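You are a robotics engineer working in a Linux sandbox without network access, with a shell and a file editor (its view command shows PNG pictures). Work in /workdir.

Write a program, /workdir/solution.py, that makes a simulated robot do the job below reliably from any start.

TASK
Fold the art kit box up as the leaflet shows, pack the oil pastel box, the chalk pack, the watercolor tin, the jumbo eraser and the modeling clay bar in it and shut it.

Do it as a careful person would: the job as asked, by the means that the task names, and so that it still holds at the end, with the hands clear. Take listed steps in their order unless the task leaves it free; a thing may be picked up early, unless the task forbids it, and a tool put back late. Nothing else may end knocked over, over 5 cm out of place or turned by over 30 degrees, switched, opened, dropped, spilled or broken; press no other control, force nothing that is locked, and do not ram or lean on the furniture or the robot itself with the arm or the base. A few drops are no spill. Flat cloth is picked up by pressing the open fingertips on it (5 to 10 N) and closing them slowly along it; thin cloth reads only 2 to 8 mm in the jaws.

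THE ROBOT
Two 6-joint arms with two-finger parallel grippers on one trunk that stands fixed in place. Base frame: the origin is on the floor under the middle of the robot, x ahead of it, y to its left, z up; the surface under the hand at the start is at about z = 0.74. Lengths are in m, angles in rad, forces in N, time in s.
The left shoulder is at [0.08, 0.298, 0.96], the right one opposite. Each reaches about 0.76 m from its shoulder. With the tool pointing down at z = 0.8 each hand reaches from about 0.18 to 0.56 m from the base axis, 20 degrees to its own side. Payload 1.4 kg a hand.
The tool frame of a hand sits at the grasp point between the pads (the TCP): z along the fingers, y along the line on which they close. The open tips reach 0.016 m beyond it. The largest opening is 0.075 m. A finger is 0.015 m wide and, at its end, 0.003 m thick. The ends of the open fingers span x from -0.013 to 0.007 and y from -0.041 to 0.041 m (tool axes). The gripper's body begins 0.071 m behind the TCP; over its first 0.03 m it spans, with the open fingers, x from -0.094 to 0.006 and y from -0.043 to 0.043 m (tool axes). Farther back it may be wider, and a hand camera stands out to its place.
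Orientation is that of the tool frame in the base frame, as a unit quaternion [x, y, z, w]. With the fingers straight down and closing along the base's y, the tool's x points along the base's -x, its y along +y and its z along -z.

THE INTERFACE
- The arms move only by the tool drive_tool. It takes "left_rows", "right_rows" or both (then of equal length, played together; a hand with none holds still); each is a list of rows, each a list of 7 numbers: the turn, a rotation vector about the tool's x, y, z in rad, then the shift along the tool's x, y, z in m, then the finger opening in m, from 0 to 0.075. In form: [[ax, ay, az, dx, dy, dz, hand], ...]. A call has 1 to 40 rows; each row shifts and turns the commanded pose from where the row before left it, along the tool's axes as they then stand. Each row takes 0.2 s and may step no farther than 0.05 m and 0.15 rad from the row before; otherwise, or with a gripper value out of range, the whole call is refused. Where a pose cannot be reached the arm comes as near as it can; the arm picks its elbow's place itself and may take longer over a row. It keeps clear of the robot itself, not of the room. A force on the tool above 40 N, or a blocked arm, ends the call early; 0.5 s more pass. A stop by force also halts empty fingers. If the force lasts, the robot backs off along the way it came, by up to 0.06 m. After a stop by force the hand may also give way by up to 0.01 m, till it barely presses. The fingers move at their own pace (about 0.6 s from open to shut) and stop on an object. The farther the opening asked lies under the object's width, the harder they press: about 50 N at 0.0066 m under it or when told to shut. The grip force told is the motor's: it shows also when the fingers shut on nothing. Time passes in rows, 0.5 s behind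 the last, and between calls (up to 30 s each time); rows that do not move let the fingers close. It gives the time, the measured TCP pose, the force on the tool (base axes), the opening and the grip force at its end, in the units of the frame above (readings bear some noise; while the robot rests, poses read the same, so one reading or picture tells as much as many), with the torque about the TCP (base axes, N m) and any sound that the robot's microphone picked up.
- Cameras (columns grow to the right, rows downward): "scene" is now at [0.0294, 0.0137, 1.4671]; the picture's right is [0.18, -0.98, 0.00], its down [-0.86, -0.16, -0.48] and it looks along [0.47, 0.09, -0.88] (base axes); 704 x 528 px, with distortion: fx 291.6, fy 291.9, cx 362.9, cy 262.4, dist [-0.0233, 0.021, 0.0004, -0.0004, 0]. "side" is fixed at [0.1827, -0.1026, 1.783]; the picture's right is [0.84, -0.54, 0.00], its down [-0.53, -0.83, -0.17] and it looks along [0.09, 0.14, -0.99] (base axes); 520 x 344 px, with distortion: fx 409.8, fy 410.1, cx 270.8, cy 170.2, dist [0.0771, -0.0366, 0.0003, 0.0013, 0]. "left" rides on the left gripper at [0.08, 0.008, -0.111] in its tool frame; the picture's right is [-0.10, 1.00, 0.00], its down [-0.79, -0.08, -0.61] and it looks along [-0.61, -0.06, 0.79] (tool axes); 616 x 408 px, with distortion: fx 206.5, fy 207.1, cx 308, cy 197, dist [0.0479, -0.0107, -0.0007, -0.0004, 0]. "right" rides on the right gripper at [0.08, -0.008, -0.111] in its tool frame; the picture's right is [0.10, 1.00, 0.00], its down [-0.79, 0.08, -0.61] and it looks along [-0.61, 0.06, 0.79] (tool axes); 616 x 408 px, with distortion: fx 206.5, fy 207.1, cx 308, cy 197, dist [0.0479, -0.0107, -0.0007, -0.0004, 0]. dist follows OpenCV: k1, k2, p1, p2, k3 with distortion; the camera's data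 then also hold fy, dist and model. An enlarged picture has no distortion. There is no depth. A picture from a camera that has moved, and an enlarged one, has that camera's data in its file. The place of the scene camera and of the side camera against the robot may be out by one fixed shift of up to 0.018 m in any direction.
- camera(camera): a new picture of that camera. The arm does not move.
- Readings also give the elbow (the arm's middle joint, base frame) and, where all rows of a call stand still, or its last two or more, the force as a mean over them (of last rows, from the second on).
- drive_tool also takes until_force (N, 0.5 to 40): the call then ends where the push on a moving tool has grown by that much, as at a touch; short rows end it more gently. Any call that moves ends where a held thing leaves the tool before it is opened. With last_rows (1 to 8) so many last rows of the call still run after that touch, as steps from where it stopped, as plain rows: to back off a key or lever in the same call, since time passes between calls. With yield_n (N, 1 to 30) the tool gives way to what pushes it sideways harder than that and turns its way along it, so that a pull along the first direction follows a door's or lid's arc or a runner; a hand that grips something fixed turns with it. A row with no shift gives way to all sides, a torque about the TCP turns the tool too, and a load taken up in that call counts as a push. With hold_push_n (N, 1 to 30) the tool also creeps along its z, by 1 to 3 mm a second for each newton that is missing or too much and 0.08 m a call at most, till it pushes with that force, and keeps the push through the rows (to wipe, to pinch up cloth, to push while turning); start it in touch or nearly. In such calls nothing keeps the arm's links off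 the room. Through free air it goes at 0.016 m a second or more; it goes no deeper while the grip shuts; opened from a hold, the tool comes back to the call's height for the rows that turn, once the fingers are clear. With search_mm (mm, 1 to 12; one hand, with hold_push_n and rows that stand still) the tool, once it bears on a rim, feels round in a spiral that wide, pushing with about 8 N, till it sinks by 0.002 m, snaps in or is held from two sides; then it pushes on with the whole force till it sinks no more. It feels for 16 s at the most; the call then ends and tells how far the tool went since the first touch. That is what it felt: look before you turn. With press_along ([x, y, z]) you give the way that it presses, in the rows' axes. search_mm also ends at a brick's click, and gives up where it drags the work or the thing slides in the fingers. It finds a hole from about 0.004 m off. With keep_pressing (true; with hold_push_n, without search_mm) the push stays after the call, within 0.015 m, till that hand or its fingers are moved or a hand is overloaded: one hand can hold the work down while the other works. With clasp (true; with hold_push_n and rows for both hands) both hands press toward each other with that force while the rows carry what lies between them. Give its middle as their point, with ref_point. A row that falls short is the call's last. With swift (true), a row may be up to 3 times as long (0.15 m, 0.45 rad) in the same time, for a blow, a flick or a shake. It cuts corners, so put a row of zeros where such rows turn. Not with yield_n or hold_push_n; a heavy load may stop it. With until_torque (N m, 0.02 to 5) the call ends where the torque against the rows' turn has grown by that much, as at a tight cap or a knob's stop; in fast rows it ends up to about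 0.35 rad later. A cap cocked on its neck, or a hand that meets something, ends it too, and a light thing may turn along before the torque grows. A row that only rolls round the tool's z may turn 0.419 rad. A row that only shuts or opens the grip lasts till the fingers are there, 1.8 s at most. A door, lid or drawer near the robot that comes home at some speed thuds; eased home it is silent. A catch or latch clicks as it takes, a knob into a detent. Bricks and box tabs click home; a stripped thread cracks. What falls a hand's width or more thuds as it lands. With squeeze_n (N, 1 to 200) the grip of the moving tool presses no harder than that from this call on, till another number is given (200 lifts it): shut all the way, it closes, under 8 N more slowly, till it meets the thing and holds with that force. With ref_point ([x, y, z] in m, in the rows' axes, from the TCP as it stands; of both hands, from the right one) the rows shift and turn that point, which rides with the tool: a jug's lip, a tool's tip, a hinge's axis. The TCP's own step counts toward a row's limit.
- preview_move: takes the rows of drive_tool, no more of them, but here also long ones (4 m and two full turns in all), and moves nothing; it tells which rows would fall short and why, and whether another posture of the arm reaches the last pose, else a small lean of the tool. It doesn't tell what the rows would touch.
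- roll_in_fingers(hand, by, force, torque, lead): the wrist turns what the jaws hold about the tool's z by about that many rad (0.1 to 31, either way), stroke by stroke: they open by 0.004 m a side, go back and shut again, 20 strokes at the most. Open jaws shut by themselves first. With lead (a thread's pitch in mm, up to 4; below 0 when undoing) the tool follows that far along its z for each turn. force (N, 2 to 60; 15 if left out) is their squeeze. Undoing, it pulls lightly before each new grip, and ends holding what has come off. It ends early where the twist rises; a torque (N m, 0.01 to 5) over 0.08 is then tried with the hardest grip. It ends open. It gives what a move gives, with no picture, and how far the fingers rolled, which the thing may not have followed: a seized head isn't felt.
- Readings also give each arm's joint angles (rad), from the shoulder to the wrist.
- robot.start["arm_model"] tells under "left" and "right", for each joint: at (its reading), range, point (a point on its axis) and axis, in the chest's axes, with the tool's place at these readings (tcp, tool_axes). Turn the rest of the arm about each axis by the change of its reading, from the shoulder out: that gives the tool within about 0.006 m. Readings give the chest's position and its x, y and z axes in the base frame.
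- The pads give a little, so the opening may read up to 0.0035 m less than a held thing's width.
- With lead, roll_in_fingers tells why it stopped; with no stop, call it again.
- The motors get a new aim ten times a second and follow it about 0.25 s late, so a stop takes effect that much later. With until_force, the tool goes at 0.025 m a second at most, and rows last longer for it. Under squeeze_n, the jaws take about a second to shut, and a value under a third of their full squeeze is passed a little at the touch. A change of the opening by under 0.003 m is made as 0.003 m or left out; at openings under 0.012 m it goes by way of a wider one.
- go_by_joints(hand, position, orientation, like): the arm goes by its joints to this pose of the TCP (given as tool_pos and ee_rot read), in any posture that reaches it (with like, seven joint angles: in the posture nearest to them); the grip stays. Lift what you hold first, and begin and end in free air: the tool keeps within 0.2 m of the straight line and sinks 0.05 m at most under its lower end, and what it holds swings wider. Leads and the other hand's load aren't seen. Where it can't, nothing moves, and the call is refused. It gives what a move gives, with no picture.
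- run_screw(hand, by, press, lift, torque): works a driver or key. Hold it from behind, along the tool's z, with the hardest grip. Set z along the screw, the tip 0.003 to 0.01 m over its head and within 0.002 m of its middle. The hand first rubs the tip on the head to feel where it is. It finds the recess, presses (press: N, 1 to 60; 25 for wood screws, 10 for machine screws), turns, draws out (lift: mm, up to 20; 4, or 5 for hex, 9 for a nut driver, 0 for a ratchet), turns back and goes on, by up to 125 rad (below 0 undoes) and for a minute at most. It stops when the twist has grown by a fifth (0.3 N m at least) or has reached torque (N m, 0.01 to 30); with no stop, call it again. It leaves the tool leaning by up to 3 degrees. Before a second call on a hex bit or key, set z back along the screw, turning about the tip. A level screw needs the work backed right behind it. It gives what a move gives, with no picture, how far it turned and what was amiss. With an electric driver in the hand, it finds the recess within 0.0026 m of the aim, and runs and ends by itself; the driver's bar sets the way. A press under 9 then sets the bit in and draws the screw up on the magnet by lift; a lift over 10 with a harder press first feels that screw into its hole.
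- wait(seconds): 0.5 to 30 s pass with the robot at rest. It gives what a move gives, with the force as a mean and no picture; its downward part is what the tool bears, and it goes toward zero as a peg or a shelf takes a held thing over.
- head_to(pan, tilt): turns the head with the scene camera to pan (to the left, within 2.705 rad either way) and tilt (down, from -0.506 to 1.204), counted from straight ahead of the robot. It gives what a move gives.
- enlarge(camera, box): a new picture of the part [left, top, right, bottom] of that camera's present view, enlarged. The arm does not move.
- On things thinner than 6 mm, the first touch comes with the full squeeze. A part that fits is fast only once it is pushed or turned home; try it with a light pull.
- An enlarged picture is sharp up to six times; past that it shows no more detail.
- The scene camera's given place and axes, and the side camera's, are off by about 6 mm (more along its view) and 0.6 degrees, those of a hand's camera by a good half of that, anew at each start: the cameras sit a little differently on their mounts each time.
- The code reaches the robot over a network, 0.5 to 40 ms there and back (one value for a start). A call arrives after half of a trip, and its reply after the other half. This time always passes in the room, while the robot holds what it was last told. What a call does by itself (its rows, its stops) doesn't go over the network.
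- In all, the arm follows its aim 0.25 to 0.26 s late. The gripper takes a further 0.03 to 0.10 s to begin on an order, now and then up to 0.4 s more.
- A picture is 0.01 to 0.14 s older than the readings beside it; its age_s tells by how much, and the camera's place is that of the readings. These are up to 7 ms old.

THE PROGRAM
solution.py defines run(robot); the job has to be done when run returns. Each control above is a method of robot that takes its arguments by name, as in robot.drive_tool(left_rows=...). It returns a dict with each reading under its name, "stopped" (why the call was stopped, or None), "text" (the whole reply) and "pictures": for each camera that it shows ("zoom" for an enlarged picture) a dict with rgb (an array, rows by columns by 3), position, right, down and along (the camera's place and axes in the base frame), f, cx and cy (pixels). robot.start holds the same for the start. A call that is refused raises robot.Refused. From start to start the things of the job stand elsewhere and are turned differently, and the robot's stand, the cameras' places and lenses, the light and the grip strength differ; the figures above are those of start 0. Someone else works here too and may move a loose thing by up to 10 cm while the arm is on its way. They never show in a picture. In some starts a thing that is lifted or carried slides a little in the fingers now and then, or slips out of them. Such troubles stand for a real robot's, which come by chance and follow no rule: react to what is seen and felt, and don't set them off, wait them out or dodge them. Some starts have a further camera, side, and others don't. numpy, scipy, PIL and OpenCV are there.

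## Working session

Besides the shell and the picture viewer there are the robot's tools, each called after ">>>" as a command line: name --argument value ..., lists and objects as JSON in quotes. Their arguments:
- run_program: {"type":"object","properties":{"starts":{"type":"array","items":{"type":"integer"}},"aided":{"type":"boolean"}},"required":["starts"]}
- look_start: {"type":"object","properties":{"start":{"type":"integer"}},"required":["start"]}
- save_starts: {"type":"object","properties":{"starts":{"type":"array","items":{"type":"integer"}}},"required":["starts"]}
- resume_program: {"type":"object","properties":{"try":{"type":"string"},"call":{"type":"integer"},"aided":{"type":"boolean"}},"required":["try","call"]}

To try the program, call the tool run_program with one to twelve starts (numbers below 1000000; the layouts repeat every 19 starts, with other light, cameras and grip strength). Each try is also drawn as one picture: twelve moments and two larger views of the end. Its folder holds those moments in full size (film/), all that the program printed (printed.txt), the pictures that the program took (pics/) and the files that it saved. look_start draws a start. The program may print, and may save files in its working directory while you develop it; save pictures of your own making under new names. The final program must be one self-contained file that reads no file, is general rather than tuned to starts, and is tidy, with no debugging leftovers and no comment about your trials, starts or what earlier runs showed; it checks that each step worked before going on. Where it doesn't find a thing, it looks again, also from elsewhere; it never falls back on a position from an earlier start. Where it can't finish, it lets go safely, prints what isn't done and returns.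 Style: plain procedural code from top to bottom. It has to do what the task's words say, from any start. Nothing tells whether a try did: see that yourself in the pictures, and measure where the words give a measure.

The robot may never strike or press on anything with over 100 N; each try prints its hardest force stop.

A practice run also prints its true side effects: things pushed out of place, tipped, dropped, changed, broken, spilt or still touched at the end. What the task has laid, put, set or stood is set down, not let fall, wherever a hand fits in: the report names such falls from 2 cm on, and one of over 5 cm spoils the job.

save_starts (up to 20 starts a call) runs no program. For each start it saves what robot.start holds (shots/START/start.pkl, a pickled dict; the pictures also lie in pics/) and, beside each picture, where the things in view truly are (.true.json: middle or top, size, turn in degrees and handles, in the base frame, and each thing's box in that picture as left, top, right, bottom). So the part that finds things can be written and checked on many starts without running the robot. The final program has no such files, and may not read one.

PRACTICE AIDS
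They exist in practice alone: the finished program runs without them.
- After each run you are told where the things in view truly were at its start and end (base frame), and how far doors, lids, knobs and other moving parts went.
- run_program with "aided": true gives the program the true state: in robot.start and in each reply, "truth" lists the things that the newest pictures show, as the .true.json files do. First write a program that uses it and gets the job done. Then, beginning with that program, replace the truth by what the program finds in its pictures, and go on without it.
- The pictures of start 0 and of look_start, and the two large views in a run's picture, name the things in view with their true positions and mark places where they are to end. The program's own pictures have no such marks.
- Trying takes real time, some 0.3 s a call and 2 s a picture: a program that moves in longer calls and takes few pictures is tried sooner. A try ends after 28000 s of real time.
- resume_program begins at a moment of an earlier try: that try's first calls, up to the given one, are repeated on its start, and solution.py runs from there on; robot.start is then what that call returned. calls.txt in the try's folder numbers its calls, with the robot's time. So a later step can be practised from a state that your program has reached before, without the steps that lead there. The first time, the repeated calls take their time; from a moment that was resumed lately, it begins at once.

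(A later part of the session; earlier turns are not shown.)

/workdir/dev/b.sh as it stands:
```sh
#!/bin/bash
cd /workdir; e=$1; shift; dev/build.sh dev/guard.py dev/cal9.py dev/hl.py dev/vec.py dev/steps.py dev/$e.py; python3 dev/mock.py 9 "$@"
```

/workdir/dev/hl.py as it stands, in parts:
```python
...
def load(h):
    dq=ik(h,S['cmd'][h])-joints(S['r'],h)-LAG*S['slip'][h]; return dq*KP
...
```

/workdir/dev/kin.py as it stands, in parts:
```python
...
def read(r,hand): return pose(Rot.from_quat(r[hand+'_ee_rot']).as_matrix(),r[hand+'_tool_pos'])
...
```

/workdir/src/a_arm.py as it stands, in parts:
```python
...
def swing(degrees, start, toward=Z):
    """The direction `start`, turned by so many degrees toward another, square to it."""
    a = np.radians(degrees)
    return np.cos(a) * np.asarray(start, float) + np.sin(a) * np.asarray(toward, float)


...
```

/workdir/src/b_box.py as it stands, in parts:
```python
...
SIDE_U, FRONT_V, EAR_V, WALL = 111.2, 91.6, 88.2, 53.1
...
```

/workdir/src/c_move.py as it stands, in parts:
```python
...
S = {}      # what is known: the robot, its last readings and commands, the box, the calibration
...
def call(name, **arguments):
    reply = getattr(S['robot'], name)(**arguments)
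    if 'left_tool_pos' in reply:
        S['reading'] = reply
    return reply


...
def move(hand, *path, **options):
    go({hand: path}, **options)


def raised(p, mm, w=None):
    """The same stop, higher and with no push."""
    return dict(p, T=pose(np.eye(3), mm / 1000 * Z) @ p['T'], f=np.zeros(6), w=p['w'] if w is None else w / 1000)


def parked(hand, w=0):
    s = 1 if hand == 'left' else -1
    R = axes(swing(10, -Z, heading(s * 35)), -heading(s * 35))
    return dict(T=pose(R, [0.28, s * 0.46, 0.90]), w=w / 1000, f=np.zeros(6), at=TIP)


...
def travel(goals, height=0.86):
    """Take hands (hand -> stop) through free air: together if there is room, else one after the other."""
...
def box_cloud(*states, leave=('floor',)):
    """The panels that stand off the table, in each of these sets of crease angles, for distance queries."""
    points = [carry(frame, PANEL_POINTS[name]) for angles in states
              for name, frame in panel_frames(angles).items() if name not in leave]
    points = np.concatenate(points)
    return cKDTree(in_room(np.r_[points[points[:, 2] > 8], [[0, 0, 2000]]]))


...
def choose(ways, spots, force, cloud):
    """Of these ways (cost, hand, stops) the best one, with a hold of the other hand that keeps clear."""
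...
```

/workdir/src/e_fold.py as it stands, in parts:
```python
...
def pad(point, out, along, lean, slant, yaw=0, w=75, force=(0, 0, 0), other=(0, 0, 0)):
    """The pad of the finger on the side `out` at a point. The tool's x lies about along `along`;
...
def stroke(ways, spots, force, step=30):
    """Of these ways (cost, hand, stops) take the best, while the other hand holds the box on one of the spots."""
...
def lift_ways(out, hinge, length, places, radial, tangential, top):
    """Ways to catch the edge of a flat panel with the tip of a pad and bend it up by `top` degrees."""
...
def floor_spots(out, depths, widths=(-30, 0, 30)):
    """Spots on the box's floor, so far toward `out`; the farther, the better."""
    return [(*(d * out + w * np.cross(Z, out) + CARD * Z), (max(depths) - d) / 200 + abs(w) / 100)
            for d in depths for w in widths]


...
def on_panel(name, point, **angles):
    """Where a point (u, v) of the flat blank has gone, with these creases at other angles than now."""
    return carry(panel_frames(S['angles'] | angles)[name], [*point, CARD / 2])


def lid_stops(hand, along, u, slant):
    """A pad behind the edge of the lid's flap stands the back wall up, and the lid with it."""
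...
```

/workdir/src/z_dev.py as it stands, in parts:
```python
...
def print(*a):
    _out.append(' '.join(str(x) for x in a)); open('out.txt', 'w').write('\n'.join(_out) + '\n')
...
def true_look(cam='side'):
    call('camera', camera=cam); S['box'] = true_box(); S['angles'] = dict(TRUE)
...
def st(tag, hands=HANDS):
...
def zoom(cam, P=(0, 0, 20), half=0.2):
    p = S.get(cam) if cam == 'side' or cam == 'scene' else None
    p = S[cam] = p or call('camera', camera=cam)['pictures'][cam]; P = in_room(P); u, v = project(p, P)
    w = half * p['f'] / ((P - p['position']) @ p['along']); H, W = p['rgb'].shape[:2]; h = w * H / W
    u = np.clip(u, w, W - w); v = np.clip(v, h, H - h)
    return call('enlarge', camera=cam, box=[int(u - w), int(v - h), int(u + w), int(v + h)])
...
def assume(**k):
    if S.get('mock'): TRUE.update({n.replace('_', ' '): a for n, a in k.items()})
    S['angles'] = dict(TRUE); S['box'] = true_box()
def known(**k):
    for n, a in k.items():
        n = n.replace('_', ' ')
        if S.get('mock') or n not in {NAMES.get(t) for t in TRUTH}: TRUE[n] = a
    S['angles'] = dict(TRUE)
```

```bash
cd /workdir && cat src/e_fold.py src/z_dev.py src/x5.py src/b.sh
```

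```text
# ---------------------------------------------------------------- folding

def pad(point, out, along, lean, slant, yaw=0, w=75, force=(0, 0, 0), other=(0, 0, 0)):
    """The pad of the finger on the side `out` at a point. The tool's x lies about along `along`;
    the wrist leans by `lean` toward `out` and by `slant` toward `along`."""
    out, along = swing(yaw, out, along), swing(yaw, along, -out)
    down = swing(slant, -Z, -along)
    R = axes(swing(lean, down, -out), swing(slant, along, -Z))
    return stop(point, R, w, force, np.sign(R[:, 1] @ out), other)


def press_on(hand, spot, R, force):
    """Set the shut fingers gently on a spot and lean on it."""
    spot = spot + S['floor'][hand] * Z
    move(hand, *[stop(spot + z * Z, R) for z in (9, 6.5, 4, 1.5, -1)], stop(spot, R, force=force))
    return lambda f: stop(spot, R, force=f)


def stroke(ways, spots, force, step=30):
    """Of these ways (cost, hand, stops) take the best, while the other hand holds the box on one of the spots."""
    cost, hand, stops, spot, R, gap = choose(ways, spots, force, box_cloud(S['angles']))
    print('plan', round(cost, 2), hand, ints(in_box(carry(stops['near'][0]['T'], TIP))), (S['box'][:3, :3].T @ stops['near'][0]['T'][:3, [0, 2]]).T.round(2).tolist(), spot, R[:, [0, 2]].T.round(2).tolist(), round(gap, 3))
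    holder = OTHER[hand]
    travel({hand: stops['near'][0], holder: stop(spot + 12 * Z, R)})
    hold = press_on(holder, spot, R, force * Z)
    if 'land' in stops:
        move(hand, *stops['land'], step=3)
    go({hand: stops['push'], holder: [hold(force * Z), hold(force)]}, step); st('push')
    for part in np.array_split(stops['fold'], S.get('parts', 1)):
        move(hand, *part, step=step); st('fold')
        if S.get('spy'): S['spy'](hand, holder)
    if S.get('dwell'): call('wait', seconds=S['dwell']); st('dwell')
    if 'seat' in stops:
        for p in stops['seat']:
            move(hand, p, step=8, rest=3); st('seat')
    go({hand: stops['leave'], holder: [hold(force * [0.5, 0.5, 1]), hold(force * Z)]})
    move(holder, hold(0 * Z), raised(hold(0 * Z), 10)); st('off')


def lift_ways(out, hinge, length, places, radial, tangential, top):
    """Ways to catch the edge of a flat panel with the tip of a pad and bend it up by `top` degrees."""
    def stops(hand, along, place, slant):
        def at(angle, force=(0, 0, 0), off=0, up=0):
            point = (hinge + off) * out + place * np.cross(Z, out) + length * swing(angle, out)
            return pad(point + (up + S['floor'][hand]) * Z, out, along, 6, slant, 12 * np.sign(slant), 75, force)

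        def pushing(angle, share=1):
            return at(angle, share * (min(0.2 + angle / 18, 1) * tangential * swing(angle + 90, out)
                                      - radial * swing(angle, out)))

        return dict(near=[at(0, off=9, up=12)], land=[at(0, off=9, up=-1.5)],
                    push=[at(0, -2 * Z, off=3, up=-1), at(0, -2 * Z - radial * out, up=-1)],
                    fold=[pushing(a) for a in np.linspace(0, top, 8)[1:]],
                    leave=[pushing(0.7 * top, 0.4), at(top / 2), at(top / 2, off=10)])

    return [(abs(slant - 4) / 25 + abs(place) / 100, hand, stops(hand, s * np.cross(Z, out), place, slant))
            for hand in HANDS for s in (1, -1) for place in places for slant in (8, 15, -8)]


def side_stops(hand, out, along, v, slant, now):
    """A pad catches the edge of a side wall, which stands at `now` degrees, and presses it nearly flat on the floor."""
    edge = 52.6
    height = edge * np.sin(np.radians(now))
    depth = min(height, 12)

    def at(angle, force=(0, 0, 0), off=0, up=0, w=75):
        radius = edge - (depth + 2) * (angle > 90)
        point = (SIDE_U + off) * out + v * V + radius * swing(angle, out) - depth * (angle <= 90) * Z
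        return pad(point + (up + S['floor'][hand]) * Z, out, along, 6, slant, 12 * np.sign(slant), w, force)

    def pushing(angle, radial, tangential):
        force = tangential * swing(angle + 90, out) - radial * swing(angle, out)
        return at(angle, force, up=2 * (angle > 90), w=np.interp(angle, [75, 120], [75, 34]))

    down = 2 * Z * (height <= depth)
    return dict(near=[at(now, off=9, up=12)], land=[at(now, off=9, up=-1.5)],
                push=[at(now, -down, off=3, up=-1), at(now, -down / 2 - 5 * out, up=-1)],
                fold=[pushing(a, np.clip(5 / np.tan(np.radians(a)), 1.5, 8), min(1 + (a - now) / 4, 5.3))
                      for a in np.r_[now + 8:124:12]]
                + [pushing(133, 2, 6.5), pushing(141, 3, 11), pushing(149, 3, 15)] + [pushing(156, 3, 17)] * 8,
                leave=[pushing(135, 1, 5), pushing(110, 0, 2), at(80, w=40), at(80, off=12, up=5, w=40)])


def floor_spots(out, depths, widths=(-30, 0, 30)):
    """Spots on the box's floor, so far toward `out`; the farther, the better."""
    return [(*(d * out + w * np.cross(Z, out) + CARD * Z), (max(depths) - d) / 200 + abs(w) / 100)
            for d in depths for w in widths]


def fold_side(side):
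    out, now = U if side == 'far' else -U, S['angles'][side]
    if now < 5:
        stroke(lift_ways(out, SIDE_U, 52.6, (-35, 0, 35), 9.5, 5.5, 42), floor_spots(out, (-20, 5, 30)), 5.5 * out - 18 * Z)
    else:
        stroke([(abs(slant - 4) / 25 + abs(v) / 100, hand, side_stops(hand, out, along, v, slant, now))
                for hand in HANDS for along in (V, -V) for v in (-35, 0, 35) for slant in (8, 16, 24, -8, -16)],
               floor_spots(out, (-70, -45, -20)), 3 * out - 14 * Z)


def ear_stops(out, end, along, lean, slant, roll):
    """The outer finger sweeps the ear in, the inner one takes over, and both pinch it against its wall."""
    R = axes(swing(lean, swing(slant, -Z, -along), -out), swing(roll, swing(slant, along, -Z), out))
    middle = 103 + 12 * np.tan(np.radians(lean))
    lead = 5 + 20 * np.tan(np.radians(45 - slant)) if along @ end > 0 else 6

    def at(u, v, z, w, push=0, angle=0):
        return stop(u * out + (v + lead) * end + z * Z, R, w, push * swing(angle, -out, -end))

    return dict(near=[at(126, 126, 65, 70)], push=[at(126, 126, 20, 70), at(100, 128, 18, 60)],
                fold=[at(84, 130, 18, 56, 1), at(68, 126, 18, 46, 1.2, 25), at(56, 112, 20, 38, 1.2, 55),
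                      at(50, 82, 24, 38, 1.2, 90), at(54, 112, 24, 42), at(62, 140, 24, 50), at(118, 140, 26, 66),
                      at(116, 116, 28, 70, 1, 60), at(113, 92, 32, 72, 1.5, 80),
                      at(112, 75, 32, 68, 1.5, 90), at(middle, 58, 31, 55, 1.2, 90),
                      at(middle, 48, 30, 35, 0.6, 90)] + [at(middle, 48, 30, 17)] * 3,
                leave=[at(middle, 58, 30, 55), at(111, 80, 32, 70), at(112, 102, 34, 72), at(112, 106, 78, 72)])


def fold_ear(side, which):
    out, end = U if side == 'far' else -U, V if which == 'front' else -V
    stroke([(max(5 - lean, 0) / 10 + max(lean - 5, 0) / 20 + abs(roll) / 25 + abs(tilt - (30 if s > 0 else 10)) / 20, hand,
             ear_stops(out, end, s * end, lean, s * tilt, roll))
            for hand in HANDS for s in (1, -1) for lean in (0, -8, 8, -16, 16) for tilt in (25, 15, 35, 5, -5)
            for roll in (0, -15, 15)],
           [(*(u * out + v * end + CARD * Z), np.hypot(u, v) / 150) for u in (-50, 0) for v in (-50, -10)], -12 * Z, 15)


def inner_wall(u, front, top, inner, radius):
    """A point on the inner wall, so far from its crease."""
    return (u * U + FRONT_V * V + CARD / 2 * Z + WALL * swing(front, V) + 6.4 * swing(front + top, V)
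            + radius * swing(front + top + inner, V))


def crease_stops(hand, along, u, slant):
    """A pad on the edge of the inner wall buckles the crease at the top of the front wall, which stays low."""
    now = [S['angles'][name] for name in ('front', 'top', 'inner')]
    height = inner_wall(u, *now, 50.2)[2] - CARD / 2
    depth = min(height, 12)

    def at(front, top, inner, force=(0, 0), off=0, up=0):
        past = front + top + inner > 90
        point = inner_wall(u, front, top, inner, 50.2 - depth * past) - (depth + CARD / 2) * (not past) * Z
        return pad(point + off * V + (up + S['floor'][hand]) * Z, V, along, 4, slant, 12 * np.sign(slant), 75, [0, *force])

    down = -2 * (height <= depth)
    folds = [(14, 8, 7, (-5, 1.5)), (22, 13, 12, (-7, -0.5)), (25, 28, 13, (-7, -2)), (26, 45, 13, (-5.5, -2)),
             (27, 62, 12, (-4.5, -1.5)), (27, 82, 11, (-4.2, -2)), (24, 98, 11, (-3.8, -3.2)),
             (20, 110, 11, (-3.3, -4.3))]
    return dict(near=[at(*now, off=9, up=12)], land=[at(*now, off=9, up=-1.5)],
                push=[at(*now, (0, down), 3, -1), at(*now, (-4, down / 2), 0, -1)],
                fold=[at(*fold) for fold in folds if sum(fold[:3]) > sum(now) + 5],
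                leave=[at(18, 75, 8, (-2, 0)), at(10, 48, 2, off=8), at(10, 48, 2, off=12, up=25)])


def raise_stops(hand, along, u, slant):
    """A pad against the creased top of the front wall stands that wall up."""
    now = [S['angles'][name] for name in ('front', 'top', 'inner')]
    outside = max(inner_wall(u, *now, r)[1] for r in (0, 53)) + 10

    def at(v, z, force=(0, 0, 0)):
        return pad([u, v, z + S['floor'][hand]], V, along, 5, slant, 0, 75, force)

    def pushing(angle, inward):
        _, v, z = inner_wall(u, angle, 0, 0, -6.4)
        return at(v + 1.5 + 15 / np.tan(np.radians(angle)) * (angle > 85), max(z - 17, 3), max(2 - angle / 30, 0) * Z - inward * V)

    first = max(now[0] + 8, 22)
    low = max(WALL * np.sin(np.radians(first)) - 15.5, 3)
    return dict(near=[at(outside, 45)], push=[at(outside, low), at(outside - 15, low, -V)],
                fold=[pushing(first, 5), pushing(first, 9), pushing(first, 9)]
                + [pushing(a, np.interp(a, [40, 70], [9, 6.5])) for a in np.linspace(first, 82, 7)[1:]],
                leave=[pushing(62, 3), pushing(45, 0), at(146, 40), at(150, 100)])


def roll_stops(hand, along, u, slant):
    """The outer finger stands the front wall up and backs it; the inner one takes the inner wall over and down."""
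    def at(v, z, lean, w, push=0, other=(0, 0), down=0):
        return pad([u, v, z + S['floor'][hand]], V, along, lean, slant, 0, w, [0, -push, -down], [0, *other])

    free = at(105, 27, 0, 34)
    return dict(near=[at(180, 58, 50, 54)], push=[at(180, 33, 50, 54), at(164, 33, 50, 54)],
                fold=[at(135, 32, 50, 54, 0, (-1.5, -0.3)), at(110, 31, 50, 54, 0, (-2, -1.5)),
                      at(93, 29, 51, 54, 5, (-1.5, -1.5)), at(93, 29, 41, 53, 4, (-0.5, -4)),
                      at(93, 28, 31, 52, 2.5, (0, -6.5)), at(93, 27, 18, 47, 3, (3, -8.5)),
                      at(93, 26, 3, 38, 7, (5, -8)), at(100, 25, -14, 34, 9, (7.5, -7)),
                      at(99, 25, -14, 22, 9, (8, -7)), at(94, 25, -12, 8, 1, down=8), at(94, 25, -12, 8, 1, down=8)],
                seat=[at(97, 25, -17, 12, 1, down=10), at(100, 26, -21, 15, 1, down=12), at(103, 27, -25, 18, 1, down=14), at(105, 27, -25, 22, 1, down=14), at(106, 27, -25, 26, 1, down=8)],
                leave=[at(107, 27, -15, 32), free, raised(free, 55), raised(free, 90)])


def fold_front():
    if S['angles']['front'] + S['angles']['top'] / 2 < 3:
        stroke(lift_ways(V, FRONT_V, 109.7, (-25, 0, 25), 6, 3, 42), floor_spots(V, (-20, 5, 30)), 3 * V - 18 * Z)
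    elif S['angles']['top'] < 25:
        stroke([(abs(slant - 4) / 25 + abs(u) / 60, hand, crease_stops(hand, along, u, slant))
                for hand in HANDS for along in (U, -U) for u in (-25, 0, 25) for slant in (8, 16, -8, -16)],
               floor_spots(V, (-50, -25, 0)), 3.5 * V - 18 * Z, 15)
    elif S['angles']['front'] < 30:
        stroke([(abs(slant) / 20 + abs(u) / 60, hand, raise_stops(hand, along, u, slant))
                for hand in HANDS for along in (U, -U) for u in (-25, 0, 25) for slant in (0, 10, -10, 20, -20)],
               floor_spots(V, (-60, -40, -20)), 3 * V - 18 * Z, 15)
    else:
        stroke([(abs(slant) / 20 + abs(u) / 60, hand, roll_stops(hand, along, u, slant))
                for hand in HANDS for along in (U, -U) for u in (-25, 0, 25) for slant in (0, 10, -10, 20, -20)],
               floor_spots(V, (-65, -45)), 2 * V - 18 * Z, 15)


def on_panel(name, point, **angles):
    """Where a point (u, v) of the flat blank has gone, with these creases at other angles than now."""
    return carry(panel_frames(S['angles'] | angles)[name], [*point, CARD / 2])


def lid_stops(hand, along, u, slant):
    """A pad behind the edge of the lid's flap stands the back wall up, and the lid with it."""
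    def at(back, lid, force=0, off=0, up=0):
        angle = back + lid
        edge = on_panel('flap', (u, -361.7), back=back, lid=lid, flap=lid / 6)
        depth = min(edge[2] - CARD / 2, 25)
        point = edge - depth * swing(max(angle, 90), -V) - (1.5 + off) * V + (up + S['floor'][hand]) * Z
        push = 1.3 * swing(angle + 90, -V) - 3.5 * max(np.cos(np.radians(angle)), 0) * swing(angle, -V)
        return pad(point, -V, along, 6, slant, 0, 75, force * push)

    now = S['angles']['back']
    return dict(near=[at(now, 0, off=14, up=35)], push=[at(now, 0, off=14, up=4), at(now, 0, 0.5, up=4)],
                fold=[at(back, 11, 1) for back in np.linspace(now + 4, 91, 9)] + [at(91, 24, 1.2)],
                leave=[at(80, 14, 0.7), at(60, 8, 0.3), at(46, 4, off=10), at(46, 4, off=10, up=45)])


def fold_back():
    spots = floor_spots(-V, (-40, -10, 20))
    if S['angles']['back'] < 3:
        stroke(lift_ways(-V, FRONT_V, 270, (-40, 0, 40), 4, 1.3, 42), spots, -2 * V - 16 * Z)
    else:
        stroke([(abs(slant) / 20 + abs(u) / 100, hand, lid_stops(hand, along, u, slant))
                for hand in HANDS for along in (U, -U) for u in (-40, 0, 40) for slant in (0, 12, -12)],
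               spots, -1.5 * V - 16 * Z)

# ================================================================ DEV ONLY
import pickle, time
np.set_printoptions(precision=3, suppress=True, linewidth=200)
LOG = []; _out = []
def print(*a):
    _out.append(' '.join(str(x) for x in a)); open('out.txt', 'w').write('\n'.join(_out) + '\n')
NAMES = {'left side': 'far', 'right side': 'near', 'left front ear': 'far front', 'right front ear': 'near front', 'left back ear': 'far back',
         'right back ear': 'near back', 'front wall': 'front', 'wall top': 'top', 'inner wall': 'inner', 'back wall': 'back', 'lid': 'lid',
         'left lid wing': 'far wing', 'right lid wing': 'near wing', 'lid flap': 'flap'}
TRUTH = {}; TRUE = {n: 0 for n in NAMES.values()}
def note(name, r, kw):
    for t in r.get('truth') or []:
        n = t['name'].replace('art kit box ', ''); TRUTH[n] = t
        if n in NAMES and not S.get('mock'): TRUE[NAMES[n]] = t['now']
    LOG.append(dict(name=name, kw=kw, told={h: T.copy() for h, T in S.get('told', {}).items()}, r={k: v for k, v in r.items() if k != 'pictures'}))
    odd = [l for l in r.get('text', '').split('\n') if any(w in l for w in ('sound', 'click', 'thud', 'heard', 'out of reach', 'left the tool'))]
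    if odd and name != 'start': print('   !', len(LOG) - 1, [l[:150] for l in odd])
_call = call
def call(name, **kw):
    r = _call(name, **kw); note(name, r, kw); return r
def true_box():
    if 'mockbox' in S: return S['mockbox']
    t = TRUTH['art kit box']; a = [np.radians(t['yaw'] - 180)]
    T = {t['name'].replace('art kit box ', ''): t for t in LOG[-1]['r'].get('truth') or []}
    if 'right side' in T: a.append(np.arctan2(-T['right side']['axis'][0], T['right side']['axis'][1]))
    if 'front wall' in T: a.append(np.arctan2(T['front wall']['axis'][1], T['front wall']['axis'][0]))
    return pose(turn(2, np.angle(np.exp(1j * np.array(a)).sum())), [*t['centre'][:2], 0.74])
def true_look(cam='side'):
    call('camera', camera=cam); S['box'] = true_box(); S['angles'] = dict(TRUE)
def felt(h):
    q = joints_for(h, read_pose(h)); tau = STIFFNESS * (joints_for(h, S['told'][h]) - q - LAG * S['slip'][h])
    pts, ax, T = chain(h, q); J = np.cross(ax, carry(T, S['aim'][h]['at']) - pts); W = 1 / (STIFFNESS * LAG)
    return S['box'][:3, :3].T @ np.linalg.lstsq(J * W[:, None], tau * W, rcond=None)[0]
def ints(a): return '[' + ' '.join(f'{x:.0f}' for x in a) + ']'
def st(tag, hands=HANDS):
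    r = S['reading']; s = f"{len(LOG)-1} {tag}"
    for h in hands:
        d = S['aim'][h]; c = in_box(carry(d['T'], d['at']))
        if np.abs(c[:2]).max() < 380 and c[2] < 180 or len(hands) == 1:
            s += f" |{h[0]} {ints(fingertip(h))} e{ints(fingertip(h) - c)} F{ints(felt(h))} w{r[h + '_gripper_width'] * 1000:.0f}"
    T = {t['name'].replace('art kit box ', ''): t for t in LOG[-1]['r'].get('truth') or []}; b = T.get('art kit box')
    if b and hands: s += f" |box {ints(in_box(b['centre']))} {b['yaw'] - 180:.0f} {b['tilt']}"
    seen = S.setdefault('seen', {}); ch = {n: a for n, a in TRUE.items() if abs(a - seen.get(n, 0)) > 0.9}; seen.update(ch)
    print(s, ' '.join(f"{n.replace(' ', '_')}={a:.0f}" for n, a in ch.items()))
def bp():
    P = true_box(); return f"box {P[0,3]:.3f} {P[1,3]:.3f} {np.degrees(np.arctan2(P[1,0], P[0,0])):.0f} " + ' '.join(f"{n.replace(' ', '_')}={a:.0f}" for n, a in TRUE.items() if abs(a) > 0.9)
def resync(h):
    start_from_reading(h); C = S['told'][h]
    call('go_by_joints', hand=h, position=C[:3, 3].tolist(), orientation=Rotation.from_matrix(C[:3, :3]).as_quat().tolist(), like=np.insert(joints_for(h, C), 2, 0).tolist())
def dev_begin(robot):
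    S.update(robot=robot, reading=robot.start, told={}, aim={}, slip={}); note('start', robot.start, {})
    S['offset'] = {'right': np.radians([0.84, -1.54, 0.95, -2.16, 1.28, 0.8]), 'left': np.radians([-0.6, -1.26, 0.94, -1.12, -0.98, 0.21])}
    S['sag'] = {'right': np.radians([0, 0.11, 0.13, 0.47, 0, 0]), 'left': np.radians([0, 0.09, 0.08, 0.59, 0, 0])}
    S['floor'] = {'left': 0, 'right': -3.5}
    for h in HANDS: start_from_reading(h)
    if robot.start['time'] > 1:
        for h in HANDS: resync(h)
    else: call('head_to', pan=-0.2, tilt=1.15)
    true_look()
def project(p, P):
    d = np.asarray(P, float) - p['position']; z = d @ p['along']; x = d @ p['right'] / z; y = d @ p['down'] / z
    return np.stack([p['cx'] + p['f'] * x, p['cy'] + p.get('fy', p['f']) * y], -1)
def zoom(cam, P=(0, 0, 20), half=0.2):
    p = S.get(cam) if cam == 'side' or cam == 'scene' else None
    p = S[cam] = p or call('camera', camera=cam)['pictures'][cam]; P = in_room(P); u, v = project(p, P)
    w = half * p['f'] / ((P - p['position']) @ p['along']); H, W = p['rgb'].shape[:2]; h = w * H / W
    u = np.clip(u, w, W - w); v = np.clip(v, h, H - h)
    return call('enlarge', camera=cam, box=[int(u - w), int(v - h), int(u + w), int(v + h)])
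def run(robot):
    if type(robot).__name__ == 'Mock': MOCK(robot)
    dev_begin(robot)
    try: main()
    except Trouble as e: print('TROUBLE', len(LOG) - 1, e)
    print(bp()); pickle.dump(LOG, open('log.pkl', 'wb'))
def MOCK(robot):
    S['mock'] = True
def assume(**k):
    if S.get('mock'): TRUE.update({n.replace('_', ' '): a for n, a in k.items()})
    S['angles'] = dict(TRUE); S['box'] = true_box()
def known(**k):
    for n, a in k.items():
        n = n.replace('_', ' ')
        if S.get('mock') or n not in {NAMES.get(t) for t in TRUTH}: TRUE[n] = a
    S['angles'] = dict(TRUE)
def main():
    known(far=90, near=90, near_front=90, near_back=83, far_front=90, far_back=82, front=90, top=82, inner=98)
    S['parts'] = 2
    fold_back(); assume(back=7)
    fold_back(); call('camera', camera='side'); st('set')
    for d in (10, 30, 30):
        S['parts'] = 1; S['dwell'] = d; assume(back=45); fold_back(); call('camera', camera='side'); st('set')
    travel({h: parked(h) for h in HANDS}); true_look(); zoom('side', (0, -100, 50), 0.3); zoom('scene', (0, -100, 50), 0.3)
#!/bin/bash
cd /workdir; e=$1; shift; cat src/a_arm.py src/b_box.py src/c_move.py src/e_fold.py src/z_dev.py src/$e.py > solution.py; python3 -m py_compile solution.py && python3 dev/mock.py 9 "$@"
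```

```bash
cd /workdir && cat src/a_arm.py; ls dev; ls start0/pics
```

```text
import re

import numpy as np
from scipy.spatial import cKDTree
from scipy.spatial.distance import cdist
from scipy.spatial.transform import Rotation

# ---------------------------------------------------------------- the arms

HANDS = ('left', 'right')
OTHER = {'left': 'right', 'right': 'left'}
SIGN = {'left': np.array([-1, 1, 1, 1, -1, -1.]), 'right': np.ones(6)}
ROOT = {'left': np.array([0.06, 0.3, 0.96]), 'right': np.array([0.06, -0.3, 0.96])}
LOW = np.array([-2.583, -1.536, 0.035, -1.536, 0.035, -2.059])
HIGH = np.array([3.019, 2.059, 3.054, 1.536, 3.107, 2.059])
WRIST_TO_TCP = np.array([0.044, 0, 0.1663])
STIFFNESS = np.array([80, 80, 80, 10, 10.5, 10])            # of the joints' drives, N m / rad
FLEX = np.radians([0.05, 0.05, 0.06, 0.4, 0.4, 0.4])        # give beyond the encoders, rad / N m
LAG = np.radians([0.32, 0.8, 0.55, 0.45, 0.45, 0.42])       # by which friction holds a joint back
TIP = np.array([0.001, 0, 0.016])                           # end of the shut fingers, tool axes
U, V, Z = np.eye(3)

# Balls that fill an arm: link (0 tool, 1 wrist, 2 forearm, 3 upper arm), middle and radius in mm, and
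# 1 if there is a mirrored twin, 2 if both ride on the fingers.
BALLS = np.array([
    (0, 4, 4, 14, 5, 2), (0, 3, 2, -15, 6, 2), (0, 6, 6, -35, 9, 2), (0, -33, -1, -32, 11, 2),
    (0, -99, 7, -65, 6, 2), (0, 8, 19, -59, 5, 2), (0, -91, 44, -70, 7, 1), (0, -45, 51, -70, 10, 1),
    (0, 0, 46, -67, 5, 1), (0, -44, 0, -100, 26, 0), (0, -46, 0, -159, 36, 0), (0, 92, 0, -122, 17, 0),
    (0, 52, 0, -113, 15, 0), (1, -2, 0, 14, 53, 0), (1, 14, 0, 68, 29, 0), (1, -74, 0, 85, 30, 0),
    (1, -68, 0, 53, 36, 0), (1, -84, 19, 79, 18, 1), (1, -40, 17, 99, 18, 1), (1, -39, 14, 23, 22, 1),
    (2, -68, 18, 228, 35, 1), (2, -58, 0, 180, 40, 0), (2, -60, 0, 120, 37, 0), (2, -58, 0, 60, 40, 0),
    (2, -40, 0, 5, 48, 0), (2, -2, 0, 6, 66, 0), (3, 0, 0, 170, 48, 0), (3, 0, 0, 90, 48, 0)], float)
MIRROR = np.r_[np.ones(len(BALLS)), -np.ones((BALLS[:, 5] > 0).sum())]
BALLS = np.r_[BALLS, BALLS[BALLS[:, 5] > 0]]
RADII = BALLS[:, 4] / 1000


def turn(axis, angle):
    """Rotation matrices about a coordinate axis (0, 1 or 2)."""
    c, s = np.cos(angle), np.sin(angle)
    i, j = (axis + 1) % 3, (axis + 2) % 3
    R = np.zeros(np.shape(angle) + (3, 3))
    R[..., axis, axis] = 1
    R[..., i, i] = R[..., j, j] = c
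    R[..., i, j], R[..., j, i] = -s, s
    return R


def pose(R, p):
    T = np.zeros(np.shape(R)[:-2] + (4, 4))
    T[..., :3, :3], T[..., :3, 3], T[..., 3, 3] = R, p, 1
    return T


def carry(T, p):
    """Points p, given in the frame T, in the frame that T is given in."""
    return (T[..., :3, :3] @ np.asarray(p, float)[..., None])[..., 0] + T[..., :3, 3]


def unit(v):
    return np.asarray(v, float) / np.linalg.norm(v, axis=-1, keepdims=True)


def swing(degrees, start, toward=Z):
    """The direction `start`, turned by so many degrees toward another, square to it."""
    a = np.radians(degrees)
    return np.cos(a) * np.asarray(start, float) + np.sin(a) * np.asarray(toward, float)


def heading(degrees):
    return swing(degrees, U, V)


def axes(z, x):
    """Tool axes with the fingers along z and x as near to the given one as can be."""
    z = unit(z)
    y = unit(np.cross(z, x))
    return np.stack([np.cross(y, z), y, np.broadcast_to(z, y.shape)], -1)


def chain(hand, q):
    """For joint angles q: a point on each joint's axis, the axes, and the tool's pose."""
    a = q * SIGN[hand]
    R1 = turn(2, a[..., 0])
    R2 = R1 @ turn(1, a[..., 1])
    R3 = R2 @ turn(1, a[..., 2])
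    R4 = R3 @ turn(1, a[..., 3])
    R5 = R4 @ turn(0, SIGN[hand][4] * (q[..., 4] - np.pi / 2))
    R6 = R5 @ turn(2, a[..., 5])
    shoulder = ROOT[hand] + R1 @ [0.02, 0, 0]
    elbow = shoulder + R2 @ [0, 0, 0.264]
    bend = elbow + R3 @ [-0.06, 0, 0.245]
    wrist = bend + R4 @ [0, 0, 0.074]
    points = np.stack([ROOT[hand] + 0 * wrist, shoulder, elbow, bend, wrist, wrist], -2)
    lines = np.stack([R1[..., 2], R1[..., 1], R1[..., 1], R1[..., 1], R4[..., 0], R5[..., 2]], -2)
    return points, lines * SIGN[hand][:, None], pose(R6, wrist + R6 @ WRIST_TO_TCP)


def tool_at(hand, q):
    return chain(hand, q)[2]


def joints_for(hand, T):
    """Joint angles, elbow up, for tool poses T; the arm is straight where it cannot reach."""
    R = T[..., :3, :3]
    w = T[..., :3, 3] - R @ WRIST_TO_TCP - ROOT[hand]
    yaw = np.arctan2(w[..., 1], w[..., 0])
    M = turn(2, -yaw) @ R
    pitch = np.arctan2(M[..., 0, 2], M[..., 2, 2]) % (2 * np.pi)
    r = np.hypot(w[..., 0], w[..., 1]) - 0.02 - 0.074 * np.sin(pitch)
    z = w[..., 2] - 0.074 * np.cos(pitch)
    upper, fore = 0.264, np.hypot(0.245, 0.06)
    b = np.arccos(np.clip((r * r + z * z - upper ** 2 - fore ** 2) / (2 * upper * fore), -1, 1))
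    q2 = np.arctan2(r, z) - np.arctan2(fore * np.sin(b), upper + fore * np.cos(b))
    q3 = b + np.arctan2(0.06, 0.245)
    q = np.stack([yaw, q2, q3, pitch - q2 - q3, -np.arcsin(np.clip(M[..., 1, 2], -1, 1)),
                  np.arctan2(M[..., 1, 0], M[..., 1, 1])], -1)
    return q * SIGN[hand] + [0, 0, 0, 0, np.pi / 2, 0]


def margin(q):
    """How far (rad) the joints are from their limits and from a straight arm."""
    return np.minimum(np.minimum(q - LOW, HIGH - q).min(-1), (q[..., 2] - 0.39) / 2)


def weight_torques(hand, q):
    points, lines, T = chain(hand, q)
    middles = np.stack([(points[..., k, :] + points[..., k + 1, :]) / 2 for k in (1, 2, 3, 4)]
                       + [carry(T, [-0.044, 0, -0.09])], -2)
    masses = np.array([1.24, 0.85, 0.46, 0.35, 0.65]) * (np.arange(6)[:, None] <= np.arange(1, 6))
    moments = np.cross(middles[..., None, :, :] - points[..., None, :], -9.81 * Z)
    return np.einsum('jk,...jki,...ji->...j', masses, moments, lines)


def push_torques(hand, q, at, load):
    """Joint torques for a force at the tool point `at` and a moment (six numbers)."""
    points, lines, T = chain(hand, q)
    arms = np.cross(lines, carry(T, at)[..., None, :] - points)
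    return (np.concatenate([arms, lines], -1) * load[..., None, :]).sum(-1)


def balls(hand, q, opening):
    """Middles of the balls that fill the arm."""
    points, _, T = chain(hand, q)
    R1, pitch = turn(2, SIGN[hand][0] * q[..., 0]), np.cumsum(q[..., 1:4], -1)
    links = np.stack([T] + [pose(R1 @ turn(1, pitch[..., k - 1]), points[..., k, :]) for k in (3, 2, 1)], -3)
    c = np.broadcast_to(BALLS[:, 1:4] / 1000, q.shape[:-1] + (len(BALLS), 3)).copy()
    c[..., 1] = (c[..., 1] + (BALLS[:, 5] == 2) * np.asarray(opening)[..., None] / 2) * MIRROR
    return carry(links[..., BALLS[:, 0].astype(int), :, :], c)


def trunk_gap(c):
    """Room between an arm's balls and the robot's own stand."""
    dx, dz = c[..., 0] - 0.165, c[..., 2] - 0.872
    return (np.where((dx > 0) & (dz > 0), np.hypot(dx, dz), np.maximum(dx, dz)) - RADII).min(-1)


def arm_gap(a, b):
    """Room between each arm posture in a and all of the other arm's postures in b."""
    d = cdist(a.reshape(-1, 3), b.reshape(-1, 3)) - np.tile(RADII, len(b))
    return (d.min(1).reshape(len(a), -1) - RADII).min(1) + 0.008

armfit.py
at.py
b.sh
blocked.py
build.sh
bundle.py
cal9.py
e1.py
e10.py
e11.py
e12.py
e2.py
e3.py
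e4.py
e5.py
e6.py
e7.py
e8.py
e9.py
f1.py
fitcam.py
guard.npy
guard.py
guardfit.py
guardfit2.py
guardfit3.py
hl.py
kin.py
kp.py
kpfit.py
lg.py
lib.py
mock.py
o.sh
peek.sh
scan.py
steps.py
tab.py
top.py
tq.py
vec.py
viz.py
zooms.sh
000_left.json
000_left.png
000_right.json
000_right.png
000_scene.json
000_scene.png
000_side.json
000_side.png
```

View /workdir/shots/9/pics/000_scene.png

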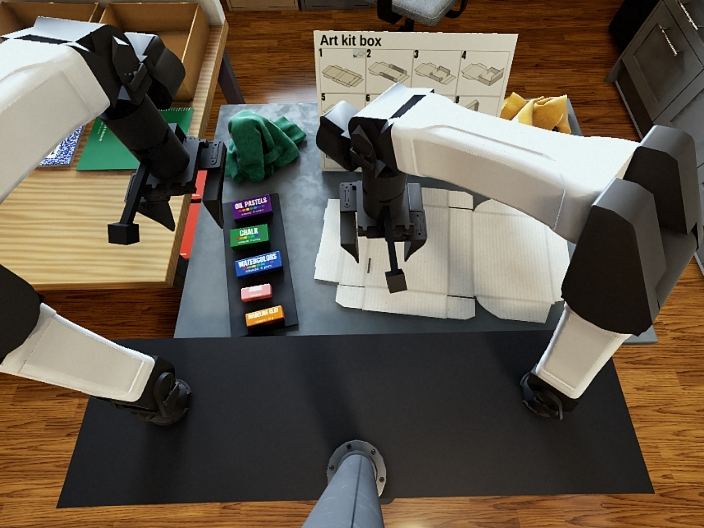

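```bash
cd /workdir && ls runs/076_start9 runs/076_start9/pics runs/076_start9/film; cat runs/076_start9/out.txt; cat shots/9/pics/000_scene.true.json | python3 -c "
import json,sys
for t in json.load(sys.stdin): print(t)
" | cut -c1-330
```

```text
runs/076_start9:
calls.txt
film
film.png
log.pkl
out.txt
pics
printed.txt
solution.py

runs/076_start9/film:
00_343s.png
01_362s.png
02_362s.png
03_382s.png
04_403s.png
05_426s.png
06_426s.png
07_470s.png
08_517s.png
09_528s.png
10_528s.png
11_528s.png

runs/076_start9/pics:
332_side.json
332_side.png
367_side.json
367_side.png
384_side.json
384_side.png
401_side.json
401_side.png
416_side.json
416_side.png
419_side.json
419_side.png
420_side.json
420_side.png
421_zoom.json
421_zoom.png
422_scene.json
422_scene.png
423_zoom.json
423_zoom.png
plan 1.02 right [7 -334 12] [[-0.97, 0.21, -0.14], [0.16, 0.07, -0.98]] [  0. -20.   3.] [[-0.91, 0.0, -0.41], [0.41, 0.0, -0.91]] 0.107
7 push |l [-2 -23 8] e[-2 -3 5] F[0 -2 -16] w0 |r [-1 -366 1] e[-1 -4 5] F[0 5 -5] w75 |box [0 0 1] -9 0 far=90 near=90 far_front=90 near_front=90 far_back=82 near_back=83 front=90 top=82 inner=98
8 fold |l [-2 -23 8] e[-2 -3 5] F[0 -2 -16] w0 |r [-3 -335 106] e[-3 3 -0] F[0 4 -1] w75 |box [0 0 1] -9 0 back=12 lid=13 flap=2
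9 fold |l [-3 -23 8] e[-3 -3 5] F[0 -2 -16] w0 |r [-6 -276 174] e[-6 16 -3] F[0 1 -0] w74 |box [0 0 1] -9 0 back=0
11 off |l [-1 -19 14] e[-1 1 1] F[1 -1 -2] w0 |r [-3 -351 91] e[-3 3 -2] F[0 -1 1] w74 |box [0 0 2] -9 0 flap=1
plan 1.02 right [7 -334 12] [[-0.97, 0.21, -0.14], [0.16, 0.07, -0.98]] [  0. -20.   3.] [[-0.91, 0.0, -0.41], [0.41, 0.0, -0.91]] 0.107
15 push |l [-1 -24 8] e[-1 -4 5] F[0 -2 -17] w0 |r [1 -366 1] e[1 -4 5] F[0 4 -4] w75 |box [0 0 1] -9 0 lid=2
16 fold |l [-1 -24 8] e[-1 -4 5] F[0 -2 -17] w0 |r [-1 -330 102] e[-1 9 -4] F[-0 3 1] w75 |box [0 0 1] -9 0 back=7 lid=22
17 fold |l [-1 -24 8] e[-1 -4 5] F[0 -2 -17] w0 |r [-1 -281 169] e[-1 12 -8] F[-0 2 3] w75 |box [0 0 1] -9 0 back=17 flap=2
19 off |l [-2 -17 8] e[-2 3 -5] F[-1 0 2] w0 |r [-3 -353 89] e[-3 1 -4] F[0 -0 2] w74 |box [0 0 1] -9 0 back=0 flap=1
20 set |l [-2 -17 8] e[-2 3 -5] F[-1 0 2] w0 |r [-3 -353 89] e[-3 1 -4] F[0 -0 2] w74 |box [0 0 1] -9 0 
plan 1.02 right [7 -334 12] [[-0.97, 0.21, -0.14], [0.16, 0.07, -0.98]] [  0. -20.   3.] [[-0.91, 0.0, -0.41], [0.41, 0.0, -0.91]] 0.107
24 push |l [-2 -25 8] e[-2 -5 5] F[-0 -1 -16] w0 |r [3 -369 1] e[3 -8 5] F[0 5 -3] w75 |box [0 0 1] -9 0 lid=2
25 fold |l [-2 -25 8] e[-2 -5 5] F[0 -2 -17] w0 |r [-1 -281 171] e[-1 11 -6] F[-0 2 1] w75 |box [-0 1 1] -9 0 back=17 flap=2
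26 dwell |l [-2 -25 8] e[-2 -5 5] F[0 -1 -16] w0 |r [-2 -281 172] e[-2 12 -5] F[-0 2 1] w75 |box [0 0 1] -9 0 
28 off |l [-2 -19 7] e[-2 1 -6] F[-1 1 3] w0 |r [-3 -353 89] e[-3 1 -4] F[0 0 2] w74 |box [-0 1 1] -9 0 back=2
29 set |l [-2 -19 7] e[-2 1 -6] F[-1 1 3] w0 |r [-3 -353 89] e[-3 1 -4] F[0 0 2] w74 |box [-0 1 1] -9 0 
plan 1.01 right [7 -334 12] [[-0.97, 0.21, -0.14], [0.16, 0.07, -0.98]] [  0. -20.   3.] [[-0.91, 0.0, -0.41], [0.41, 0.0, -0.91]] 0.107
33 push |l [-2 -25 8] e[-2 -5 5] F[-0 -1 -16] w0 |r [0 -368 1] e[0 -7 5] F[0 5 -4] w75 |box [0 0 1] -9 0 back=0 flap=1
34 fold |l [-2 -25 8] e[-2 -5 5] F[-0 -1 -16] w0 |r [-3 -279 171] e[-3 13 -6] F[-0 1 2] w75 |box [0 0 1] -9 0 back=18
35 dwell |l [-2 -26 8] e[-2 -6 5] F[-0 -1 -15] w0 |r [-3 -278 173] e[-3 14 -4] F[-0 1 0] w75 |box [0 0 1] -9 0 
37 off |l [-3 -17 10] e[-3 3 -3] F[-0 -0 1] w0 |r [-4 -352 90] e[-4 2 -4] F[0 -0 2] w74 |box [0 0 1] -9 0 back=3
38 set |l [-3 -17 10] e[-3 3 -3] F[-0 -0 1] w0 |r [-4 -352 90] e[-4 2 -4] F[0 -0 2] w74 |box [0 0 1] -9 0 
plan 1.72 right [-1 -339 37] [[-0.98, 0.0, -0.21], [0.21, 0.1, -0.97]] [ 0. 10.  3.] [[-0.31, 0.91, -0.26], [0.64, 0.0, -0.77]] 0.036
41 push |l [-2 7 9] e[-2 -3 6] F[1 -1 -17] w0 |r [-1 -363 1] e[-1 -0 -1] F[-0 2 3] w75 |box [1 0 1] -9 0 
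42 fold |l [-2 8 9] e[-2 -2 6] F[1 -1 -18] w0 |box [1 0 1] -9 0 far=89 back=2
43 dwell |l [-2 8 9] e[-2 -2 6] F[1 -1 -18] w0 |box [1 -1 1] -9 0 
45 off |l [-2 14 8] e[-2 4 -5] F[-0 -0 -1] w0 |box [2 0 1] -9 0 
46 set |l [-2 14 8] e[-2 4 -5] F[-0 -0 -1] w0 |box [2 0 1] -9 0 
box 0.397 -0.121 -9 far=89 near=90 far_front=90 near_front=90 far_back=82 near_back=83 front=90 top=82 inner=97 back=2 lid=18 flap=1
time_s
things
```

```bash
cd /workdir && python3 - <<'E'
import re
s=open('src/e_fold.py').read()
a=s.index('def lid_stops'); 
s=s[:a]+'''def lid_stops(hand, along, u, slant, lean):
    """A pad goes under the edge of the lid's flap and stands the back wall up, and the lid with it."""
    def at(back, lid, force=0, off=0, depth=28):
        angle = back + lid
        leaning = np.interp(angle, [20, 100], [lean, 5])
        edge = on_panel('flap', (u, -361.7), back=back, lid=lid)
        point = edge - depth * swing(max(angle, 90 - leaning), -V) - (1.5 + off) * swing(leaning, V)
        point[2] = max(point[2], 10) + S['floor'][hand]
        return pad(point, -V, along, leaning, slant, 0, 75, force * swing(angle + 90, -V))

    back, lid = S['angles']['back'], S['angles']['lid']
    return dict(near=[at(back, lid, off=22, depth=-20)], push=[at(back, lid, off=22), at(back, lid, off=5)],
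                fold=[at(b, max(lid + 4, 20), 1.2) for b in np.linspace(back + 8, 91, 9)] + [at(91, max(lid + 14, 30), 1.4)],
                leave=[at(80, lid + 4, 0.8), at(60, lid, 0.3), at(48, lid, off=15), at(48, lid, off=15, depth=-25)])


def fold_back():
    spots = floor_spots(-V, (-40, -10, 20))
    if S['angles']['back'] + S['angles']['lid'] < 8:
        stroke(lift_ways(-V, FRONT_V, 270, (-40, 0, 40), 4, 1.3, 42), spots, -2 * V - 16 * Z)
    else:
        stroke([(abs(slant) / 20 + abs(u) / 100 + (50 - lean) / 20, hand, lid_stops(hand, along, u, slant, lean))
                for hand in HANDS for along in (U, -U) for u in (-40, 0, 40) for slant in (0, 12, -12, 24, -24)
                for lean in (50, 40, 30)], spots, -1.5 * V - 16 * Z, sweeps=[dict(back=91, lid=a) for a in (0, 20, 40)])
'''
s=s.replace('''def stroke(ways, spots, force, step=30):''','''def stroke(ways, spots, force, step=30, sweeps=()):''')
s=s.replace('''choose(ways, spots, force, box_cloud(S['angles']))''','''choose(ways, spots, force, box_cloud(*[S['angles'] | a for a in ({}, *sweeps)]))''')
s=s.replace('''    if S.get('dwell'): call('wait', seconds=S['dwell']); st('dwell')''','''    for _ in range(S.get('dwell', 0) // 10): call('wait', seconds=10)
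    if S.get('dwell'): st('dwell')''')
open('src/e_fold.py','w').write(s)
E
cat > src/x5.py <<'E'
def peek():
    move('right', raised(S['aim']['right'], 20)); travel({'right': parked('right')}, 1.05); call('camera', camera='side'); call('camera', camera='scene'); st('set'); print('   ', TRUE['back'], TRUE['lid'], S['reading']['time'])
def main():
    known(far=90, near=90, near_front=90, near_back=83, far_front=90, far_back=82, front=90, top=82, inner=98)
    S['parts'] = 1
    fold_back(); peek(); assume(back=1, lid=14)
    S['parts'] = 3
    fold_back(); peek()
    for d in (20, 60, 120):
        S['parts'] = 1; S['dwell'] = d; assume(back=45); fold_back(); peek()
    travel({h: parked(h) for h in HANDS}, 1.05); true_look(); zoom('side', (0, -100, 50), 0.3); zoom('scene', (0, -100, 50), 0.3)
E
src/b.sh x5 runs/075_start9 15 2>&1 | tail -20; cat out.txt | cut -c1-200 | grep -v "^[0-9]"
```

```text
plan 1.02 right [7 -334 12] [[-0.97, 0.21, -0.14], [0.16, 0.07, -0.98]] [  0. -20.   3.] [[-0.91, 0.0, -0.41], [0.41, 0.0, -0.91]] 0.107
TROUBLE 14 no posture found
mock ok 14 calls 18 scat: out.txt: No such file or directory
```

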